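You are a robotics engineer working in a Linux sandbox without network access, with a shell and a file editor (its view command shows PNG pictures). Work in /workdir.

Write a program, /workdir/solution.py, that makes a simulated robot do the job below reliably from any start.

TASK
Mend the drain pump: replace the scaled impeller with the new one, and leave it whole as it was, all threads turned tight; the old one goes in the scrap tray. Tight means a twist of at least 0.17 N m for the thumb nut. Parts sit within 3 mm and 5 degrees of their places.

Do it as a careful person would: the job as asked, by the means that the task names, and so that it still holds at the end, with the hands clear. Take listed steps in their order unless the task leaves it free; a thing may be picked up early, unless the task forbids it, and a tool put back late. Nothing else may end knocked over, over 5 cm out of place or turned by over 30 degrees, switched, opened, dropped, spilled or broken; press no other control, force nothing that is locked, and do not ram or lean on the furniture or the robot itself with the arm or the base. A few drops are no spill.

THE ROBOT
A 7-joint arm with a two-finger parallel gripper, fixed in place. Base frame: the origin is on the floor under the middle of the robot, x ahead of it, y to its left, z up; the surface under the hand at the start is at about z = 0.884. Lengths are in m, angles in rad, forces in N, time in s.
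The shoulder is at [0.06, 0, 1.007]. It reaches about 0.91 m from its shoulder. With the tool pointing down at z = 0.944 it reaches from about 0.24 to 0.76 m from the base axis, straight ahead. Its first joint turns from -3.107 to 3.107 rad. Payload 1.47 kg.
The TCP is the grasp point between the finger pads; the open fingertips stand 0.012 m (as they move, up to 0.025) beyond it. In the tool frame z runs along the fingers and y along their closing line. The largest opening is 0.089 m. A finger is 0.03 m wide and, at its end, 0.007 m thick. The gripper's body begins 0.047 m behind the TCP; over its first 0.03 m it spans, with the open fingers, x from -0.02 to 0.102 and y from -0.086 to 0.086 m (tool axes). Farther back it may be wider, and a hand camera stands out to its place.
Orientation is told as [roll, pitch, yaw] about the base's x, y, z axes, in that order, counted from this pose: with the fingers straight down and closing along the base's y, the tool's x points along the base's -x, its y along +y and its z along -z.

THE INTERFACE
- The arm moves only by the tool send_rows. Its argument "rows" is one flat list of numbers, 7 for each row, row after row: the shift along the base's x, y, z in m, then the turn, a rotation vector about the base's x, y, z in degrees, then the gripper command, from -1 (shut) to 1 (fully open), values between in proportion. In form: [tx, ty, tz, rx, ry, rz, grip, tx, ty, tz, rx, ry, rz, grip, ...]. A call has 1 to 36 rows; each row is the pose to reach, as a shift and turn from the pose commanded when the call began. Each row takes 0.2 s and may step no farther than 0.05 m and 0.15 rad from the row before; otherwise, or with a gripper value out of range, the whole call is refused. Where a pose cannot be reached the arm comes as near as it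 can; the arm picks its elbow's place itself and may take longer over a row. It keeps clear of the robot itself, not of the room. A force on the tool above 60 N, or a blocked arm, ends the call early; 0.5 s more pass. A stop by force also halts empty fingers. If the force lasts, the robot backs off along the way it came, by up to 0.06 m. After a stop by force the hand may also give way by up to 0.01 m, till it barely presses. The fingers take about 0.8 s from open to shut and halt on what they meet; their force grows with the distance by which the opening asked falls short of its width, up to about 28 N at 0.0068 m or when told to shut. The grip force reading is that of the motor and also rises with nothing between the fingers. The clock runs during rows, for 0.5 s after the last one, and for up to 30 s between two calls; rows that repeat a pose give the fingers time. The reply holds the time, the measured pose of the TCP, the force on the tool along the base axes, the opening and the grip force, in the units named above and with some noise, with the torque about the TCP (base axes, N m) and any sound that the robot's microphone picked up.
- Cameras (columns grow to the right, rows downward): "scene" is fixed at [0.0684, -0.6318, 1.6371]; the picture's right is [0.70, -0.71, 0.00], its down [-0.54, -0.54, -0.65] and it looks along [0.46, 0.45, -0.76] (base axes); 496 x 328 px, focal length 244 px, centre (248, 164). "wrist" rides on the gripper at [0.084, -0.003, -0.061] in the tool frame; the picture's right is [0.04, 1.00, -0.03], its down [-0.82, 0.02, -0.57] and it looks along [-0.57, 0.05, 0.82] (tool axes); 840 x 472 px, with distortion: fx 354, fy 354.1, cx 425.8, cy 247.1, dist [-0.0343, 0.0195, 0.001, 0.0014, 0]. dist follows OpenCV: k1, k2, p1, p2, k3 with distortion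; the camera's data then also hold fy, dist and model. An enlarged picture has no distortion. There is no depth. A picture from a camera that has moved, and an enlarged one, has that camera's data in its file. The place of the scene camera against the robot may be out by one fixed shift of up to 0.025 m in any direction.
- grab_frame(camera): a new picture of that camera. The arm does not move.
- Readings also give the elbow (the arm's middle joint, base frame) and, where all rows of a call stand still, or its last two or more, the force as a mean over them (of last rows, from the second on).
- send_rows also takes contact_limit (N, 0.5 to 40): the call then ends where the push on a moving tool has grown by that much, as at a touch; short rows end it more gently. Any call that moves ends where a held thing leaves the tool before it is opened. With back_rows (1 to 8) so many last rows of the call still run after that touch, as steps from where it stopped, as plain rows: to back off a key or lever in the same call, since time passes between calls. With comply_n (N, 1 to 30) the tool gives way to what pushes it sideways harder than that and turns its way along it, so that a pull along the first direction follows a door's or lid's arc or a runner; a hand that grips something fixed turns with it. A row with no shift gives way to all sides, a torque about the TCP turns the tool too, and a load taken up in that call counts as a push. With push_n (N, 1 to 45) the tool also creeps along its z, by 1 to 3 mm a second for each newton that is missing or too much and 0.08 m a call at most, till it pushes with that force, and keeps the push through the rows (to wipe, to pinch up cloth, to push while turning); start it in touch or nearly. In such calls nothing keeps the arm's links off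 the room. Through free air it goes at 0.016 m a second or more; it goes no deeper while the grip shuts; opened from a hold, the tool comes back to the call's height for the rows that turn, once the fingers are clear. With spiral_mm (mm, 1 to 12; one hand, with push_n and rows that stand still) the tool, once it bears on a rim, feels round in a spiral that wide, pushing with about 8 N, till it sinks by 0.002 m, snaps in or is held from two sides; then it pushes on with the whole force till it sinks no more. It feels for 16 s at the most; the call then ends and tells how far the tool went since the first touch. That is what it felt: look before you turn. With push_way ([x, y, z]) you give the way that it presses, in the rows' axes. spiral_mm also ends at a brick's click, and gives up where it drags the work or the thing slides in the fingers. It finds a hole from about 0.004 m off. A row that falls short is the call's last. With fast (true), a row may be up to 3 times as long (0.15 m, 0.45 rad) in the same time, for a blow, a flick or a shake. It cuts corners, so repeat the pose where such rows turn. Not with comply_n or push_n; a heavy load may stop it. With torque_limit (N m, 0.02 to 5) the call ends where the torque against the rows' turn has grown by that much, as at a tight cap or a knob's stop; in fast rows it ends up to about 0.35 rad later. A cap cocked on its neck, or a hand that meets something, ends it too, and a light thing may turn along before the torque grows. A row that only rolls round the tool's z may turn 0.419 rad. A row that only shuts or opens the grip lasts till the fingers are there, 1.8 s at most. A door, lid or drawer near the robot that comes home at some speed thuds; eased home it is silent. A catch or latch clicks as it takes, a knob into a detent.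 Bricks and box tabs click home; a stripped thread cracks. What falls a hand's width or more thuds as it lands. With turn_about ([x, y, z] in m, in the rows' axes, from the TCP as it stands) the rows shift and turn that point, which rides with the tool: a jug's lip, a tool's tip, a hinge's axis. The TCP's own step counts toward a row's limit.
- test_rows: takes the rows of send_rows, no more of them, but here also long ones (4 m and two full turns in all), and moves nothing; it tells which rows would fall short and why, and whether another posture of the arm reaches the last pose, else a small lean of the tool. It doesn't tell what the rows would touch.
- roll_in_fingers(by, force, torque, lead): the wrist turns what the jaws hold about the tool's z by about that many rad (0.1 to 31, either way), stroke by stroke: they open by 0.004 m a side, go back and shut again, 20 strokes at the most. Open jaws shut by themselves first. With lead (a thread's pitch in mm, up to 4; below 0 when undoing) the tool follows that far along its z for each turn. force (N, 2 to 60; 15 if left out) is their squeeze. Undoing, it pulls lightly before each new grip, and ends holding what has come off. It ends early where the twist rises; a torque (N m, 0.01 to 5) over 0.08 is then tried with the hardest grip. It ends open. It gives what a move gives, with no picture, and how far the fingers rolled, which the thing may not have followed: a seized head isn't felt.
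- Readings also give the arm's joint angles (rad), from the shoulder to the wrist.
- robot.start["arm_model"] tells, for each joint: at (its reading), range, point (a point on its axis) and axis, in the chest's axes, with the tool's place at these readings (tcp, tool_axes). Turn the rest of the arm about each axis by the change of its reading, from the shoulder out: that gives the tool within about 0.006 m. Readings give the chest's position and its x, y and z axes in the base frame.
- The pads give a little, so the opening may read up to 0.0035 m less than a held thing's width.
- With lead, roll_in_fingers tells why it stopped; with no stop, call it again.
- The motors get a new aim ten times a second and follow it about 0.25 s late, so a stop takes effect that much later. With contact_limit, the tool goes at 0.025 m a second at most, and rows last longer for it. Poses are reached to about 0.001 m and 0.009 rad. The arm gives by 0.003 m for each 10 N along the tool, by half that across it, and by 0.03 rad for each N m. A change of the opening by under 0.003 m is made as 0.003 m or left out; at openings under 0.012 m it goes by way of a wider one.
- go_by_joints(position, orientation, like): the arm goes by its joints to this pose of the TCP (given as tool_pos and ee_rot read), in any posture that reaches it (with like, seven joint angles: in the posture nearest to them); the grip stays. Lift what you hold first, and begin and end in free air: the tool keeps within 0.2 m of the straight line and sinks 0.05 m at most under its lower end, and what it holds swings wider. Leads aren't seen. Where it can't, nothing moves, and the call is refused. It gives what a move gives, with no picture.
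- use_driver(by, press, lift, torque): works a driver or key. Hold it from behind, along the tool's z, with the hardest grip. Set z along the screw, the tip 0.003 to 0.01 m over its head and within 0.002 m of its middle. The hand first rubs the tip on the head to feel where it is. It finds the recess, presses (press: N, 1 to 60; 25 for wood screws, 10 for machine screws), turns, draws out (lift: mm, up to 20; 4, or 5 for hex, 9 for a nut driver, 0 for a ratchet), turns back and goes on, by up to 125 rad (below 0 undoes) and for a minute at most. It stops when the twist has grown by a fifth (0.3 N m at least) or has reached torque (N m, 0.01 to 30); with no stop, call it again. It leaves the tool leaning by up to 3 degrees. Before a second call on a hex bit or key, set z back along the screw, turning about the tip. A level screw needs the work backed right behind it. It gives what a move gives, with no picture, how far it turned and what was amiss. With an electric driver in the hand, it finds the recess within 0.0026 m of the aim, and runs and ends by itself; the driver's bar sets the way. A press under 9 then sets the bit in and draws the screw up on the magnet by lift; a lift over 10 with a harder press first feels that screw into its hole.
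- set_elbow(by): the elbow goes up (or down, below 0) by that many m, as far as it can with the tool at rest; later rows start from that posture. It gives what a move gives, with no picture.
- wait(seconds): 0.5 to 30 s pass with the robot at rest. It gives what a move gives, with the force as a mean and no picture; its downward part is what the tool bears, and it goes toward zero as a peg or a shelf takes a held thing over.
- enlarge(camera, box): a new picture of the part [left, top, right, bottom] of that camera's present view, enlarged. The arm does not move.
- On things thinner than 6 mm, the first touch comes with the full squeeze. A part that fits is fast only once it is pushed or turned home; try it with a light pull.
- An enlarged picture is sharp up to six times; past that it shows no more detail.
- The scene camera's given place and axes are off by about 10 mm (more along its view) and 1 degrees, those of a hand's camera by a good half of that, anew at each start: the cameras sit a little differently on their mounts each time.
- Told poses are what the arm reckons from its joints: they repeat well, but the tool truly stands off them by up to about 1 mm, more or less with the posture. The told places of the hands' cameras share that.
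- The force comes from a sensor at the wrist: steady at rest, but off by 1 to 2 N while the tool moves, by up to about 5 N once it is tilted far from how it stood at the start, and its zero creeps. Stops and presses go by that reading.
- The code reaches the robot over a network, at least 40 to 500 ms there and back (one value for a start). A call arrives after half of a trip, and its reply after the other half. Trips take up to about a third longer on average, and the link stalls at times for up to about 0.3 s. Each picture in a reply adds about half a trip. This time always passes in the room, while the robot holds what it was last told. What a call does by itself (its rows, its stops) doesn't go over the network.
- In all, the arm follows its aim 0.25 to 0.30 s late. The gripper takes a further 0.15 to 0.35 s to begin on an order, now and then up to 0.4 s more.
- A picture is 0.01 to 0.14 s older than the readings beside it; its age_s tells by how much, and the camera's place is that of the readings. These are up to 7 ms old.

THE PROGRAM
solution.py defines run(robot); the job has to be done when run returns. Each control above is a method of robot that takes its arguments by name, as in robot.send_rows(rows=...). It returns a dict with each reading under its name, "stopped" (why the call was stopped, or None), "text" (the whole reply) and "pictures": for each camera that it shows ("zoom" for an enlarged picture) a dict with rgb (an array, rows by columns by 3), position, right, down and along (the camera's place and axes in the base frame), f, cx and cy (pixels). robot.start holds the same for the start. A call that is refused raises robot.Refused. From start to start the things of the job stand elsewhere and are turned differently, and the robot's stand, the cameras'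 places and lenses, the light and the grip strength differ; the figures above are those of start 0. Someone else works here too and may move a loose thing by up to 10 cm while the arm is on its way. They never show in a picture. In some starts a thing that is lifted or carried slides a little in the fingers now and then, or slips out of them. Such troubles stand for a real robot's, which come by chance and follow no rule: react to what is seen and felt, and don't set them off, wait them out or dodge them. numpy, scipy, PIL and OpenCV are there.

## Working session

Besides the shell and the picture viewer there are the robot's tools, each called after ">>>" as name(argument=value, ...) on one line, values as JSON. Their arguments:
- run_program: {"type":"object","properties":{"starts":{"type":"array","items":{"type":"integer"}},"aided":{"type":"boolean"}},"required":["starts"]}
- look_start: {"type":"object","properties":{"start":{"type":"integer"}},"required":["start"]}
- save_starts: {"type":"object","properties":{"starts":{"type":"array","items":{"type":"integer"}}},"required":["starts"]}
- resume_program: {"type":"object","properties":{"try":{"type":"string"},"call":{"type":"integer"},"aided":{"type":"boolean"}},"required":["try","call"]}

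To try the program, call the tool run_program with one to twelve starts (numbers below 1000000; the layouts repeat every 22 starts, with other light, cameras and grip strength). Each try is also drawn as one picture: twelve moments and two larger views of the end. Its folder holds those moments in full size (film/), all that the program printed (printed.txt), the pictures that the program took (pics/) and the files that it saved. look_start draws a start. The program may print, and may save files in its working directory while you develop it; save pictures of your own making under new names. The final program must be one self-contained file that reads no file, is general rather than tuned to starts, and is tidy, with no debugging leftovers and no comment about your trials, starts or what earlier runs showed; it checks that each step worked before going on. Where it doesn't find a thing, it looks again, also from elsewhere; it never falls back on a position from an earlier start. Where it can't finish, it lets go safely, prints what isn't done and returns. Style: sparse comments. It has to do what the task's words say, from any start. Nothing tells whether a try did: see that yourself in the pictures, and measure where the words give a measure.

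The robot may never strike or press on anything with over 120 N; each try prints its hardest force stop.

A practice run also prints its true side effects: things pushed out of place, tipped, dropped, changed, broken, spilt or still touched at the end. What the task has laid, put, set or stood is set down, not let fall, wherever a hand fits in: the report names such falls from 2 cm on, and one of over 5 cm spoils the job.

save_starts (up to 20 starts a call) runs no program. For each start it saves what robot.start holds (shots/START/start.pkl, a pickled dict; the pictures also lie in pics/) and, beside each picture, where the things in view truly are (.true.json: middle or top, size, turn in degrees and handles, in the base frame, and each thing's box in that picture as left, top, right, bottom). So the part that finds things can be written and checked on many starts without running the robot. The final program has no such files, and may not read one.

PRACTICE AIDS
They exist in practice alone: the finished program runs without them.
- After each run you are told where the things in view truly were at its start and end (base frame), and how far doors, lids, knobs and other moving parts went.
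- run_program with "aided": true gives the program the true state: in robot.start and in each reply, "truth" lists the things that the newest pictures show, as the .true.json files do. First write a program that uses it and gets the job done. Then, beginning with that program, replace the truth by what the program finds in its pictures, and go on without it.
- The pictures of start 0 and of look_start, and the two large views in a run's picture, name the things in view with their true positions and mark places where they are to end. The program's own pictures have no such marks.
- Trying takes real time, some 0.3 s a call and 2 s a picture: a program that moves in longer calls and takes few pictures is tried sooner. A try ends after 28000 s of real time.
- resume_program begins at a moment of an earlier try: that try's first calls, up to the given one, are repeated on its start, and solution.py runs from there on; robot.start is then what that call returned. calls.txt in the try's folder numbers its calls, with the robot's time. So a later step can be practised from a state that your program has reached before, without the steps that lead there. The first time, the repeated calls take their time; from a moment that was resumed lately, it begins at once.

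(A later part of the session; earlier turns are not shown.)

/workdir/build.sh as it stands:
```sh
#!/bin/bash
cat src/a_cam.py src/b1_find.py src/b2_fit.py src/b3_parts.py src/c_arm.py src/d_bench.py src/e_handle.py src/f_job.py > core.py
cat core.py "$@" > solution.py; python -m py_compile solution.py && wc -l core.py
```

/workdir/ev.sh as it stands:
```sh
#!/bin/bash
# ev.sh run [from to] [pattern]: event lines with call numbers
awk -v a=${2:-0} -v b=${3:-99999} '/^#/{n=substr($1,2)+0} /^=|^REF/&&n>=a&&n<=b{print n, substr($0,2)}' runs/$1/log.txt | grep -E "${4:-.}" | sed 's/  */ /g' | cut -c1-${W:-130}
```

>>> run_program(starts=[212,201,205,219,233,248,260,271], aided=true)

```text
start 212: the program ran to its end; ended at 2159 s after 1173 calls; force stops 0; side effects: none; picture: runs/032_start212/film.png
truly, at the start (base frame, m): new impeller middle [0.538, -0.291, 0.901], turned 75.0 degrees; pump housing middle [0.496, -0.4, 0.965], turned -118.0 degrees; clamp plate middle [0.518, -0.412, 0.978], turned -118.0 degrees; thumb nut middle [0.543, -0.425, 0.986], turned 70.0 degrees; thumb nut middle [0.51, -0.373, 0.986], turned 167.0 degrees; thumb nut middle [0.481, -0.428, 0.987], turned -52.0 degrees; pump scrap top [0.444, -0.603, 0.896], turned 52.0 degrees; rechargeable battery middle [0.713, -0.049, 0.894], turned 171.0 degrees
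truly, at the end (base frame, m): pump housing middle [0.497, -0.398, 0.965], turned -117.0 degrees; clamp plate middle [0.52, -0.41, 0.977], turned -117.0 degrees; thumb nut middle [0.545, -0.424, 0.986], turned -168.0 degrees; thumb nut middle [0.511, -0.371, 0.986], turned -110.0 degrees; thumb nut middle [0.482, -0.426, 0.986], turned 50.0 degrees; scaled impeller middle [0.443, -0.598, 0.905], turned 132.0 degrees; pump scrap top [0.445, -0.604, 0.896], turned 52.0 degrees; pump motor middle [0.513, -0.407, 0.938], turned -118.0 degrees; pump parts board middle [0.534, -0.42, 0.888], turned -133.0 degrees
truly, parts that move: lantern battery lid turns from 0 (shut) to 85 (open) degrees: -0 at the start, -0 to -0 on the way, -0 at the end
Trying again: the thumb nut is not where it was
The pump is mended.

start 201: the program ran to its end; ended at 1699 s after 855 calls; force stops 0; side effects: none; picture: runs/032_start201/film.png
truly, at the start (base frame, m): new impeller middle [0.213, 0.554, 0.902], turned 36.0 degrees; pump housing middle [0.34, 0.544, 0.966], turned -53.0 degrees; clamp plate middle [0.36, 0.559, 0.979], turned -53.0 degrees; thumb nut middle [0.383, 0.576, 0.988], turned 92.0 degrees; thumb nut middle [0.321, 0.569, 0.987], turned -53.0 degrees; thumb nut middle [0.358, 0.518, 0.987], turned -53.0 degrees; pump scrap top [0.524, 0.488, 0.896], turned 136.0 degrees
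truly, at the end (base frame, m): pump housing middle [0.339, 0.543, 0.966], turned -54.0 degrees; clamp plate middle [0.359, 0.558, 0.979], turned -54.0 degrees; thumb nut middle [0.382, 0.575, 0.987], turned 58.0 degrees; thumb nut middle [0.32, 0.568, 0.987], turned 63.0 degrees; thumb nut middle [0.357, 0.517, 0.987], turned 96.0 degrees; scaled impeller middle [0.522, 0.494, 0.906], turned -126.0 degrees; pump scrap top [0.527, 0.494, 0.896], turned 135.0 degrees; pump motor middle [0.353, 0.554, 0.939], turned -54.0 degrees; pump parts board middle [0.358, 0.584, 0.888], turned -45.0 degrees; scrap tray middle [0.527, 0.494, 0.905], turned 135.0 degrees
truly, parts that move: lantern switch turns from 0 (shut) to 60 (open) degrees: -0 at the start, -0 to -0 on the way, -0 at the end; lantern battery lid turns from 0 (shut) to 85 (open) degrees: -0 at the start, -0 to -0 on the way, -0 at the end
Trying again: the clamp plate clings to the housing
The pump is mended.

start 205: the program ran to its end; ended at 1490 s after 735 calls; force stops 0; side effects: none; picture: runs/032_start205/film.png
truly, at the start (base frame, m): new impeller middle [0.635, -0.128, 0.89], turned 12.0 degrees; pump housing middle [0.567, -0.229, 0.955], turned -117.0 degrees; clamp plate middle [0.59, -0.24, 0.968], turned -117.0 degrees; thumb nut middle [0.616, -0.253, 0.976], turned -117.0 degrees; thumb nut middle [0.581, -0.2, 0.977], turned -33.0 degrees; thumb nut middle [0.552, -0.257, 0.976], turned -117.0 degrees; pump scrap top [0.616, -0.431, 0.885], turned -105.0 degrees; pump motor middle [0.583, -0.237, 0.927], turned -117.0 degrees; pump parts board middle [0.595, -0.218, 0.876], turned -103.0 degrees; scrap tray middle [0.616, -0.431, 0.893], turned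 -105.0 degrees; dosing cup middle [0.725, -0.443, 0.905], turned -103.0 degrees
truly, at the end (base frame, m): pump housing middle [0.565, -0.229, 0.955], turned -116.0 degrees; clamp plate middle [0.589, -0.241, 0.968], turned -117.0 degrees; thumb nut middle [0.615, -0.254, 0.976], turned 9.0 degrees; thumb nut middle [0.58, -0.201, 0.976], turned 114.0 degrees; thumb nut middle [0.551, -0.257, 0.976], turned -33.0 degrees; scaled impeller middle [0.615, -0.427, 0.894], turned 151.0 degrees; pump scrap top [0.617, -0.431, 0.885], turned -105.0 degrees; pump motor middle [0.582, -0.237, 0.927], turned -117.0 degrees; pump parts board middle [0.596, -0.218, 0.876], turned -103.0 degrees
truly, parts that move: lantern battery lid turns from 0 (shut) to 85 (open) degrees: -0 at the start, -0 to -0 on the way, -0 at the end; lantern switch turns from 0 (shut) to 60 (open) degrees: -0 at the start, -0 to -0 on the way, -0 at the end
The pump is mended.

start 219: the program ran to its end; ended at 1657 s after 919 calls; force stops 0; side effects: none; picture: runs/032_start219/film.png
truly, at the start (base frame, m): new impeller middle [0.573, -0.27, 0.889], turned 132.0 degrees; pump housing middle [0.488, -0.414, 0.953], turned -121.0 degrees; clamp plate middle [0.51, -0.427, 0.966], turned -121.0 degrees; thumb nut middle [0.534, -0.442, 0.974], turned -121.0 degrees; thumb nut middle [0.504, -0.388, 0.975], turned -163.0 degrees; thumb nut middle [0.472, -0.441, 0.974], turned -121.0 degrees; pump scrap top [0.479, -0.614, 0.884], turned 52.0 degrees
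truly, at the end (base frame, m): pump housing middle [0.489, -0.416, 0.953], turned -120.0 degrees; clamp plate middle [0.511, -0.428, 0.966], turned -121.0 degrees; thumb nut middle [0.535, -0.443, 0.974], turned -3.0 degrees; thumb nut middle [0.504, -0.388, 0.974], turned 30.0 degrees; thumb nut middle [0.473, -0.442, 0.974], turned -3.0 degrees; scaled impeller middle [0.478, -0.613, 0.893], turned 135.0 degrees; pump scrap top [0.481, -0.615, 0.884], turned 52.0 degrees; pump motor middle [0.504, -0.424, 0.926], turned -121.0 degrees; pump parts board middle [0.528, -0.418, 0.876], turned -121.0 degrees
truly, parts that move: lantern battery lid turns from 0 (shut) to 85 (open) degrees: -0 at the start, -0 to -0 on the way, -0 at the end; lantern switch turns from 0 (shut) to 60 (open) degrees: -0 at the start, -0 to -0 on the way, -0 at the end
Trying again: the shaft cap is not where it was
The pump is mended.

start 233: the program ran to its end; ended at 1540 s after 801 calls; force stops 0; side effects: none; picture: runs/032_start233/film.png
truly, at the start (base frame, m): new impeller middle [0.451, -0.28, 0.894], turned 90.0 degrees; pump housing middle [0.439, -0.429, 0.961], turned -131.0 degrees; clamp plate middle [0.459, -0.446, 0.974], turned -131.0 degrees; thumb nut middle [0.482, -0.466, 0.983], turned 97.0 degrees; thumb nut middle [0.461, -0.404, 0.984], turned -5.0 degrees; thumb nut middle [0.418, -0.454, 0.983], turned -131.0 degrees; pump scrap top [0.342, -0.602, 0.888], turned -136.0 degrees
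truly, at the end (base frame, m): pump housing middle [0.44, -0.43, 0.961], turned -132.0 degrees; clamp plate middle [0.46, -0.447, 0.974], turned -131.0 degrees; thumb nut middle [0.482, -0.467, 0.983], turned 30.0 degrees; thumb nut middle [0.461, -0.405, 0.983], turned 86.0 degrees; thumb nut middle [0.418, -0.455, 0.983], turned -120.0 degrees; scaled impeller middle [0.344, -0.598, 0.898], turned 123.0 degrees; pump scrap top [0.343, -0.604, 0.888], turned -136.0 degrees; pump motor middle [0.454, -0.442, 0.932], turned -131.0 degrees; pump parts board middle [0.458, -0.418, 0.88], turned -135.0 degrees
truly, parts that move: lantern switch turns from 0 (shut) to 60 (open) degrees: -0 at the start, -0 to -0 on the way, -0 at the end; lantern battery lid turns from 0 (shut) to 85 (open) degrees: -0 at the start, -0 to -0 on the way, -0 at the end
The pump is mended.

start 248: the program ran to its end; ended at 1705 s after 962 calls; force stops 0; side effects: none; picture: runs/032_start248/film.png
truly, at the start (base frame, m): new impeller middle [0.434, -0.381, 0.908], turned 173.0 degrees; pump housing middle [0.479, -0.452, 0.976], turned -154.0 degrees; clamp plate middle [0.49, -0.476, 0.99], turned -154.0 degrees; thumb nut middle [0.504, -0.504, 0.999], turned -154.0 degrees; thumb nut middle [0.508, -0.437, 0.999], turned 90.0 degrees; thumb nut middle [0.449, -0.466, 0.999], turned -36.0 degrees; pump scrap top [0.328, -0.614, 0.902], turned -56.0 degrees; pump motor middle [0.487, -0.469, 0.947], turned -154.0 degrees; pump parts board middle [0.49, -0.464, 0.894], turned -146.0 degrees; scrap tray middle [0.328, -0.614, 0.911], turned -56.0 degrees
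truly, at the end (base frame, m): pump housing middle [0.479, -0.448, 0.976], turned -154.0 degrees; clamp plate middle [0.49, -0.472, 0.99], turned -154.0 degrees; thumb nut middle [0.503, -0.499, 0.999], turned 81.0 degrees; thumb nut middle [0.508, -0.433, 0.999], turned 65.0 degrees; thumb nut middle [0.448, -0.461, 0.999], turned -59.0 degrees; scaled impeller middle [0.331, -0.609, 0.912], turned 126.0 degrees; pump scrap top [0.33, -0.614, 0.902], turned -57.0 degrees; pump motor middle [0.487, -0.465, 0.947], turned -155.0 degrees; pump parts board middle [0.491, -0.464, 0.894], turned -147.0 degrees; scrap tray middle [0.33, -0.614, 0.911], turned -57.0 degrees
truly, parts that move: peg drawer slides from 0 (shut) to 400 (open) mm: 0 at the start, 0 to 0 on the way, 0 at the end; lantern battery lid turns from 0 (shut) to 85 (open) degrees: -0 at the start, -0 to -0 on the way, -0 at the end; battery drawer slides from 0 (shut) to 400 (open) mm: 0 at the start, 0 to 0 on the way, 0 at the end; lantern switch turns from 0 (shut) to 60 (open) degrees: -0 at the start, -0 to -0 on the way, -0 at the end; button drawer slides from 0 (shut) to 400 (open) mm: 27.1 at the start, 27.1 to 27.1 on the way, 27.1 at the end
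Trying again: the shaft cap has shifted in the fingers
The pump is mended.

start 260: the program ran to its end; ended at 1616 s after 933 calls; force stops 0; side effects: none; picture: runs/032_start260/film.png
truly, at the start (base frame, m): new impeller middle [0.587, -0.306, 0.893], turned 126.0 degrees; pump housing middle [0.473, -0.369, 0.959], turned -127.0 degrees; clamp plate middle [0.494, -0.385, 0.972], turned -127.0 degrees; thumb nut middle [0.518, -0.402, 0.981], turned -127.0 degrees; thumb nut middle [0.492, -0.343, 0.982], turned 171.0 degrees; thumb nut middle [0.454, -0.394, 0.982], turned -126.0 degrees; pump scrap top [0.416, -0.595, 0.888], turned 48.0 degrees; pump motor middle [0.488, -0.38, 0.931], turned -127.0 degrees; pump parts board middle [0.491, -0.396, 0.879], turned -127.0 degrees; scrap tray middle [0.416, -0.595, 0.896], turned 48.0 degrees
truly, at the end (base frame, m): pump housing middle [0.473, -0.369, 0.959], turned -126.0 degrees; clamp plate middle [0.493, -0.385, 0.972], turned -126.0 degrees; thumb nut middle [0.517, -0.401, 0.981], turned -67.0 degrees; thumb nut middle [0.491, -0.342, 0.981], turned 129.0 degrees; thumb nut middle [0.453, -0.394, 0.981], turned 109.0 degrees; scaled impeller middle [0.416, -0.589, 0.897], turned 128.0 degrees; pump scrap top [0.417, -0.596, 0.888], turned 48.0 degrees; pump motor middle [0.487, -0.379, 0.931], turned -126.0 degrees; pump parts board middle [0.492, -0.397, 0.879], turned -127.0 degrees
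truly, parts that move: peg drawer slides from 0 (shut) to 400 (open) mm: 0 at the start, 0 to 0 on the way, 0 at the end; lantern battery lid turns from 0 (shut) to 85 (open) degrees: -0 at the start, -0 to -0 on the way, -0 at the end; lantern switch turns from 0 (shut) to 60 (open) degrees: -0 at the start, -0 to -0 on the way, -0 at the end; battery drawer slides from 0 (shut) to 400 (open) mm: 0 at the start, 0 to 0 on the way, 0 at the end; button drawer slides from 0 (shut) to 400 (open) mm: 0 at the start, 0 to 0 on the way, 0 at the end
Trying again: the clamp plate clings to the housing
Trying again: the pump has shifted
Trying again: the pump has shifted
The pump is mended.

start 271: the program ran to its end; ended at 1735 s after 1031 calls; force stops 0; side effects: none; picture: runs/032_start271/film.png
truly, at the start (base frame, m): new impeller middle [0.635, -0.128, 0.89], turned 12.0 degrees; pump housing middle [0.567, -0.229, 0.955], turned -117.0 degrees; clamp plate middle [0.59, -0.24, 0.968], turned -117.0 degrees; thumb nut middle [0.616, -0.253, 0.976], turned -117.0 degrees; thumb nut middle [0.581, -0.2, 0.977], turned -33.0 degrees; thumb nut middle [0.552, -0.257, 0.976], turned -117.0 degrees; pump scrap top [0.616, -0.431, 0.885], turned -105.0 degrees
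truly, at the end (base frame, m): pump housing middle [0.565, -0.229, 0.955], turned -117.0 degrees; clamp plate middle [0.589, -0.24, 0.968], turned -116.0 degrees; thumb nut middle [0.615, -0.253, 0.976], turned -49.0 degrees; thumb nut middle [0.58, -0.2, 0.976], turned 93.0 degrees; thumb nut middle [0.552, -0.257, 0.976], turned -42.0 degrees; scaled impeller middle [0.615, -0.423, 0.894], turned 149.0 degrees; pump scrap top [0.617, -0.431, 0.885], turned -105.0 degrees; pump motor middle [0.582, -0.237, 0.927], turned -116.0 degrees; pump parts board middle [0.597, -0.219, 0.876], turned -103.0 degrees
truly, parts that move: peg drawer slides from 0 (shut) to 400 (open) mm: 0 at the start, 0 to 0 on the way, 0 at the end; lantern battery lid turns from 0 (shut) to 85 (open) degrees: -0 at the start, -0 to -0 on the way, -0 at the end; battery drawer slides from 0 (shut) to 400 (open) mm: 68.4 at the start, 68.4 to 68.4 on the way, 68.4 at the end; lantern switch turns from 0 (shut) to 60 (open) degrees: -0 at the start, -0 to -0 on the way, -0 at the end
The pump is mended.
```

```bash
cd /workdir; for s in 212 201 205 219 233 248 260 271; do echo "== $s"; ./ev.sh 032_start$s 0 3000 "TILTED|WOUND|TROUBLE|INFLATE" | tr '\n' ';'; echo; done
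```

```text
== 212
275 INFLATE 0 25.2;431 TILTED False;431 WOUND 25.2;437 TROUBLE the thumb nut is not where it was;488 TILTED False;488 WOUND 25.2;531 TILTED False;531 WOUND 25.2;
== 201
219 TROUBLE the clamp plate clings to the housing;285 INFLATE 12 30.4;458 TILTED True;465 TILTED True;469 WOUND 30.1;515 TILTED False;515 WOUND 30.1;558 TILTED False;558 WOUND 30.1;
== 205
287 INFLATE 4 30.4;451 TILTED False;451 WOUND 34.4;497 TILTED False;497 WOUND 34.4;547 TILTED False;547 WOUND 34.4;
== 219
310 INFLATE 8 35.6;341 TROUBLE the shaft cap is not where it was;499 TILTED True;506 TILTED True;510 WOUND 36.3;559 TILTED False;559 WOUND 36.3;606 TILTED False;606 WOUND 36.3;
== 233
283 INFLATE 4 30.4;462 TILTED False;462 WOUND 34.4;511 TILTED False;511 WOUND 34.4;561 TILTED False;561 WOUND 34.4;
== 248
325 INFLATE 8 35.6;376 TROUBLE the shaft cap has shifted in the fingers;548 TILTED True;555 TILTED True;559 WOUND 34.9;609 TILTED False;609 WOUND 34.9;658 TILTED False;658 WOUND 34.9;
== 260
206 TROUBLE the clamp plate clings to the housing;274 INFLATE 8 35.6;434 TROUBLE the pump has shifted;449 TILTED False;449 WOUND 40.6;516 TROUBLE the pump has shifted;525 TILTED False;525 WOUND 43.6;595 TILTED False;595 WOUND 41.0;
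== 271
337 INFLATE 0 30.4;501 TILTED False;501 WOUND 30.4;549 TILTED False;549 WOUND 30.4;593 TILTED False;593 WOUND 30.4;
```

```bash
cd /workdir && for s in 212 201 205 219 233 248 260 271; do echo "== $s $(./ev.sh 032_start$s 0 3000 'WRENCH . -1' | wc -l)"; ./ev.sh 032_start$s 0 3000 "WRENCH . -1" | tail -3; done
```

```text
== 212 40
1118 WRENCH 0 -1 -5 31 29
1135 WRENCH 1 -1 9 7 2 -5 26 36
1154 WRENCH 2 -1 14 11 7 1 9 35
== 201 17
805 WRENCH 0 -1 12 10 1 14 31 36
821 WRENCH 1 -1 -4 36
837 WRENCH 2 -1 26 34
== 205 9
682 WRENCH 0 -1 -1 -8 35
699 WRENCH 1 -1 11 6 4 -5 33 33
716 WRENCH 2 -1 9 8 1 6 36
== 219 18
851 WRENCH 0 -1 0 -3 -9 31 35
868 WRENCH 1 -1 -1 -6 -9 36
890 WRENCH 2 -1 18 18 16 13 11 5 -6 -4 20 36
== 233 13
752 WRENCH 0 -1 21 22 18 14 3 10 37
766 WRENCH 1 -1 37
783 WRENCH 2 -1 23 32 43
== 248 15
882 WRENCH 0 -1 17 20 17 15 13 10 -3 -1 -9 33 37
906 WRENCH 1 -1 19 18 20 16 14 10 -2 2 -7 25 38
922 WRENCH 2 -1 -10 -9 41
== 260 13
872 WRENCH 0 -1 5 0 -10 7 28 26 30 25 29
898 WRENCH 1 -1 15 25 23 21 21 20 13 7 12 7 0 -9 30
915 WRENCH 2 -1 -9 17 37
== 271 26
968 WRENCH 0 -1 5 1 -2 -8 29 42
992 WRENCH 1 -1 10 25 28 24 22 21 13 6 11 5 0 1 14
1012 WRENCH 2 -1 15 16 13 10 9 3 -10 12 38
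```

```bash
cd /workdir && cp -r src src_032 && ./build.sh && sed -n 1,330p solution.py
```

```text
1830 core.py
"""Replaces the impeller of the drain pump."""
import itertools
from collections import namedtuple
from dataclasses import dataclass

import cv2
import numpy as np
from scipy import ndimage
from scipy.optimize import least_squares, minimize
from scipy.spatial.transform import Rotation

UP = np.array([0.0, 0.0, 1.0])
TOOL_DOWN = np.diag([-1.0, 1.0, -1.0])
SHOULDER = np.array([0.06, 0.0, 1.007])


class Trouble(Exception):
    """A step that did not work."""


def wrap(angle, period=2 * np.pi):
    return (angle + period / 2) % period - period / 2


def turned(vector):
    return Rotation.from_rotvec(vector).as_matrix()


def unit(vector):
    return vector / np.linalg.norm(vector, axis=-1, keepdims=True)


def heading(angle):
    return np.array([np.cos(angle), np.sin(angle), 0.0])


def bearing(vector):
    return float(np.arctan2(vector[1], vector[0]))


def at_height(point, z):
    return np.array([point[0], point[1], z], float)


def apart(a, b):
    return float(np.hypot(a[0] - b[0], a[1] - b[1]))


def tool_axes(yaw, lean=(0.0, 0.0)):
    """The lean is a turn about a level axis, made after the yaw."""
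    return turned([*lean, 0.0]) @ turned(UP * yaw) @ TOOL_DOWN


def tilt_of(axis):
    return float(np.arccos(np.clip(axis[2], -1, 1)))


def lean_of(axis):
    """The turn about a level axis that takes the vertical to this axis."""
    return tilt_of(axis) * heading(bearing(axis) + np.pi / 2)[:2]


def white_of(rgb):
    """The colour of the lightest parts of a picture that are not burnt out."""
    rgb = rgb[::3, ::3].reshape(-1, 3).astype(np.float32) + 1
    light = rgb.min(1) * (rgb.max(1) < 251)
    return np.median(rgb[light >= np.percentile(light, 85)], 0)


class View:
    """A picture with its camera, corrected by a shift and a turn in the camera's axes."""

    def __init__(self, picture, correction=np.zeros(6), white=None):
        self.picture, self.rgb, self.white = picture, np.asarray(picture["rgb"]), white
        axes = np.array([picture["right"], picture["down"], picture["along"]], float).T
        axes = Rotation.from_matrix(axes).as_matrix()
        self.eye = np.array(picture["position"], float) + axes @ correction[:3]
        self.axes = axes @ turned(correction[3:])
        self.focal = np.array([picture["f"], picture.get("fy", picture["f"])], float)
        self.centre = np.array([picture["cx"], picture["cy"]], float) - 0.5
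        self.dist = np.array(picture.get("dist", np.zeros(5)), float)

    def balanced(self):
        """The picture without a strong colour cast. A slight one may be the things' own."""
        cast = np.log(white_of(self.rgb) if self.white is None else self.white)
        cast -= cast.mean()
        return self.rgb * np.exp(-cast * ramp(np.ptp(cast), 0.1, 0.6)).astype(np.float32)

    def pixels(self, points):
        local = (np.asarray(points) - self.eye) @ self.axes
        depth = np.maximum(local[..., 2], 1e-6)
        x, y = np.clip(local[..., 0] / depth, -9, 9), np.clip(local[..., 1] / depth, -9, 9)
        if self.dist.any():
            k1, k2, p1, p2, k3 = self.dist
            r2 = np.minimum(x * x + y * y, 3.5)
            gain = 1 + r2 * (k1 + r2 * (k2 + r2 * k3))
            x, y = (x * gain + 2 * p1 * x * y + p2 * (r2 + 2 * x * x),
                    y * gain + 2 * p2 * x * y + p1 * (r2 + 2 * y * y))
        return np.stack([x, y], -1) * self.focal + self.centre

    def shows(self, pixels, margin=2):
        size = np.array(self.rgb.shape[1::-1])
        return np.all((pixels >= margin) & (pixels <= size - 1 - margin), -1)

    def slide(self, point, z):
        """The point at height z on the line of sight through the given one."""
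        ray = point - self.eye
        return self.eye + ray * (z - self.eye[2]) / ray[2]


class Plan:
    """What a view shows of a level square, redrawn as seen from straight above."""

    def __init__(self, view, middle, half, cell):
        self.view, self.cell = view, cell
        n = int(round(half / cell))
        self.corner = np.array(middle, float) - [n * cell, n * cell, 0]
        x, y = np.meshgrid(*[np.arange(2 * n + 1) * cell] * 2)
        self.points = self.corner + np.stack([x, y, 0 * x], -1)
        pixels = view.pixels(self.points).astype(np.float32)
        self.seen = view.shows(pixels)
        rgb = view.balanced()
        blur = 0.4 * cell * view.focal[0] / np.linalg.norm(view.eye - middle)
        if blur > 0.5:
            rgb = cv2.GaussianBlur(rgb, (0, 0), blur)
        self.rgb = cv2.remap(rgb, pixels[..., 0], pixels[..., 1], cv2.INTER_LINEAR,
                             borderMode=cv2.BORDER_REPLICATE)

    def point(self, column, row):
        return self.corner + np.array([column, row, 0]) * self.cell

    def distance(self, point):
        return np.linalg.norm((self.points - point)[..., :2], axis=-1)

    def ring_mean(self, image, inner, outer):
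        n = int(outer / self.cell) + 1
        radius = np.hypot(*np.mgrid[-n:n + 1, -n:n + 1])
        kernel = np.clip(outer / self.cell + 0.5 - radius, 0, 1)
        if inner > 0:
            kernel *= np.clip(radius - inner / self.cell + 0.5, 0, 1)
        return cv2.filter2D(image.astype(np.float32), -1, (kernel / kernel.sum()).astype(np.float32))

    def peaks(self, score, spacing, least, most=12):
        size = 2 * int(spacing / self.cell) + 1
        rows, columns = np.nonzero((score >= ndimage.maximum_filter(score, size)) & (score > least) & self.seen)
        order = np.argsort(-score[rows, columns])[:most]
        return [(float(score[rows[i], columns[i]]), self.point(columns[i], rows[i])) for i in order]


def ramp(value, low, high):
    return np.clip((value - low) / (high - low), 0, 1)


# The pump at its usual size: heights are over the board that it stands on.
STUD_CIRCLE = 0.0369
NUT_TOP = 0.1096
BORE_SINK = 0.0005  # the dark of a nut's bore begins this far under its face
TRAY_HEIGHT = 0.025
BENCH = 0.889  # about where to look for the board


def brass(rgb):
    r, g, b = np.moveaxis(rgb + 4, -1, 0)
    return ramp(1 - b / r + 0.3 * ramp(r, 210, 245), 0.25, 0.42) * ramp(g / r, 0.4, 0.5) * ramp(g / r, 1.35, 1.2)


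def golden(rgb):
    r, g, b = np.moveaxis(rgb + 4, -1, 0)
    return ramp(b / g, 0.55, 0.4) * ramp(g / r, 0.42, 0.52) * ramp(g / r, 1.3, 1.15)


def wood(rgb):
    r, g, b = np.moveaxis(rgb + 4, -1, 0)
    return (ramp(b / r, 0.88, 0.8) * ramp(b / r, 0.22, 0.32) * ramp(g / r, 0.5, 0.58) * ramp(g / r, 1.02, 0.95)
            * ramp(r, 25, 40) * ramp(r, 230, 200) * ramp(b / g, 1.12, 1.02))


def green(rgb):
    r, g, b = np.moveaxis(rgb + 6, -1, 0)
    return ramp(g / r, 1.2, 1.45) * ramp(g / b, 0.98, 1.1)


def red(rgb):
    r, g, b = np.moveaxis(rgb + 6, -1, 0)
    return ramp(g / r, 0.6, 0.52) * ramp(b / r, 0.62, 0.5)


def speckled(rgb):
    shade = np.log(rgb.mean(-1) + 20)
    contrast = np.sqrt(cv2.GaussianBlur((shade - cv2.medianBlur(shade, 5)) ** 2, (0, 0), 1.5))
    r, g, b = np.moveaxis(rgb + 4, -1, 0)
    return ramp(contrast, 0.03, 0.1) * ramp(b / r, 0.98, 0.88) * ramp(b / g, 0.45, 0.6)


def dark_grey(rgb):
    rgb = (rgb + 4) / np.percentile(rgb, 85, axis=(0, 1))
    r, g, b = np.moveaxis(rgb, -1, 0)
    return ramp(b / r, 0.8, 0.9) * ramp(b / r, 1.7, 1.5) * ramp(g, 0.15, 0.25) * ramp(g, 0.85, 0.7)


def drab(rgb):
    return ramp((rgb.min(-1) + 10) / (rgb.max(-1) + 10), 0.5, 0.62)


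def free_room(plan):
    """How far each place lies from the nearest edge of anything."""
    shade = cv2.GaussianBlur(np.log(plan.rgb + 15), (0, 0), 0.0025 / plan.cell)
    shade = 2 * shade - shade.mean(-1, keepdims=True)
    slope = np.sqrt(sum(np.gradient(shade, axis=axis) ** 2 for axis in (0, 1)).mean(-1)) / plan.cell
    edges = ndimage.binary_opening(slope > 22, np.ones((2, 2)))
    return ndimage.distance_transform_edt(plan.seen & ~edges) * plan.cell


def change(plan, earlier):
    """How surely each place differs from an earlier plan of the same square."""
    ratio = cv2.GaussianBlur(np.log((plan.rgb + 15) / (earlier.rgb + 15)), (0, 0), 0.7)
    return np.where(earlier.seen, ramp(np.abs(ratio - np.median(ratio, (0, 1))).max(-1), 0.1, 0.22), 1)


def find_tray(view, board):
    """The corners of the red tray near this point of the board, at half its height, or None."""
    plan = Plan(view, board + UP * TRAY_HEIGHT / 2, 0.42, 0.003)
    patches = ndimage.binary_opening(red(plan.rgb) * plan.seen > 0.5, np.ones((3, 3)))
    outlines = cv2.findContours(patches.astype(np.uint8), cv2.RETR_EXTERNAL, cv2.CHAIN_APPROX_SIMPLE)[0]
    for outline in sorted(outlines, key=cv2.contourArea, reverse=True):
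        box = cv2.minAreaRect(outline)
        if 0.06 < min(box[1]) * plan.cell and max(box[1]) * plan.cell < 0.17:
            return np.array([plan.point(*corner) for corner in cv2.boxPoints(box)])
    return None


def pump_bearings(views):
    """Where the board seems to lie round the shoulder, the likeliest place first."""
    vote = 0
    for view in views:
        plan = Plan(view, at_height(SHOULDER, BENCH), 1.0, 0.01)
        rgb = plan.rgb * 200 / white_of(view.rgb).mean()
        share = np.maximum(plan.ring_mean(plan.seen, 0, 0.2), 0.5)
        board = plan.ring_mean(wood(rgb) * plan.seen, 0, 0.12) + plan.ring_mean(wood(rgb) * plan.seen, 0, 0.27) * 3
        tray = np.minimum(plan.ring_mean(red(rgb) * plan.seen, 0.1, 0.32) * 100, 1)
        vote = vote + board * (1 + tray) / share
    radius = plan.distance(SHOULDER)
    plan.seen = (radius > 0.4) & (radius < 0.75) & (plan.points[..., 0] > -0.1)
    return [bearing(point - SHOULDER) for _, point in plan.peaks(vote * plan.seen, 0.2, 0.2, 3)]


def nut_bores(view, middle, half, cell=0.0004):
    """Dark bores with a brass face all round them, as (score, point)."""
    plan = Plan(view, middle, half, cell)
    light = cv2.GaussianBlur(plan.rgb[..., :2].mean(-1), (0, 0), 0.0009 / cell)
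    steps = [np.round(heading(k * np.pi / 6)[:2] * 0.0065 / cell).astype(int) for k in range(12)]
    face = np.min([np.roll(light, step, (0, 1)) for step in steps], 0)
    score = (1 - (light + 3) / (face + 3)) * plan.ring_mean(brass(plan.rgb) * plan.seen, 0.0042, 0.008)
    return plan.peaks(score * (plan.ring_mean(plan.seen, 0, 0.008) > 0.98), 0.008, 0.2)


def bore_middle(view, point):
    for _ in range(2):
        plan = Plan(view, point, 0.006, 0.0001)
        light = cv2.GaussianBlur(plan.rgb[..., :2].mean(-1), (0, 0), 1)
        radius = plan.distance(point)
        dark, face = np.percentile(light[radius < 0.002], 30), np.median(light[radius > 0.0045])
        labels, _ = ndimage.label(light <= dark + 0.4 * abs(face - dark))
        bore = labels == np.bincount(labels[radius < 0.002])[1:].argmax() + 1
        hull = cv2.moments(cv2.convexHull(np.argwhere(bore)[:, ::-1].astype(np.float32)))
        if hull["m00"] > 0:
            point = plan.point(hull["m10"] / hull["m00"], hull["m01"] / hull["m00"])
    return point


def spacings(bores):
    """How far the three bores lie from each other, in parts of the usual distance."""
    return np.linalg.norm(bores - np.roll(bores, 1, 0), axis=1) / (STUD_CIRCLE * 3 ** 0.5)


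def find_nuts(view, middle, half, cell=0.0004, evenness=0.6):
    """The bores of the pump's three nuts, in turn round their middle, or None if one is much less plain to see."""
    highest, found = 0.0, None
    for trio in itertools.combinations(nut_bores(view, middle, half, cell), 3):
        scores, points = (np.array(column) for column in zip(*trio))
        sides = spacings(points)
        regular = 0.72 < sides.mean() < 1.4 and np.ptp(sides) < 0.1 * sides.mean()
        if regular and scores.min() > evenness * scores.max() and scores.sum() > highest:
            highest, found = scores.sum(), points
    if found is None:
        return None
    return np.array(sorted((bore_middle(view, p) for p in found), key=lambda p: bearing(p - found.mean(0))))


def adjust(sightings, correction, bores, touched=None):
    """Fits the camera's error on its mount, and the three bores, to (picture, pixels) pairs."""
    def misfit(x):
        points, heights = x[6:].reshape(3, 3), x[8::3]
        seen = [(View(picture, x[:6]).pixels(points) - pixels).ravel() for picture, pixels in sightings]
        felt = 0.0 if touched is None else (heights[touched[0]] + BORE_SINK - touched[1]) / 0.0001
        return np.hstack([*seen, felt, x[:3] / 0.007, x[3:6] / 0.012, (spacings(points) - 1) / 0.05,
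                          (heights - heights.mean()) / 0.003, (heights.mean() - BENCH - NUT_TOP) / 0.012])

    fit = least_squares(misfit, np.concatenate([correction, bores.ravel()]), x_scale=0.001)
    return fit.x[:6], fit.x[6:].reshape(3, 3), float(np.std(fit.fun[:6 * len(sightings)]))


def matched(found, bores):
    """The found bores in the order of the known ones."""
    return min((np.roll(found, k, 0) for k in range(3)),
               key=lambda trial: np.abs(trial - trial.mean(0) - bores + bores.mean(0)).sum())


def grid(middle, half, step):
    ticks = np.arange(-int(half / step), int(half / step) + 1) * step
    return middle + np.array([(x, y, 0.0) for x in ticks for y in ticks])


def circle(middle, radius, axis, spacing):
    u = unit(np.cross(axis, [0.3, 0.9, 0.1]))
    angle = np.linspace(0, 2 * np.pi, max(9, int(2 * np.pi * radius / spacing)))[:, None]
    return middle + radius * (np.cos(angle) * u + np.sin(angle) * np.cross(axis, u))


def line(a, b, spacing):
    return np.linspace(a, b, 2 + int(np.linalg.norm(b - a) / spacing))


class Shape:
    """Solid rods (end, end, radius) about a foot, with rings and lines on faces that look up (1) or down (-1)."""

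    def __init__(self, scale, rods, rings=(), lines=()):
        self.rods = [(np.array(a) * scale, np.array(b) * scale, radius * scale) for a, b, radius in rods]
        self.rings = [(np.array(middle) * scale, radius * scale, facing) for middle, radius, facing in rings]
        self.lines = [(np.array(a) * scale, np.array(b) * scale, facing) for a, b, facing in lines]
```

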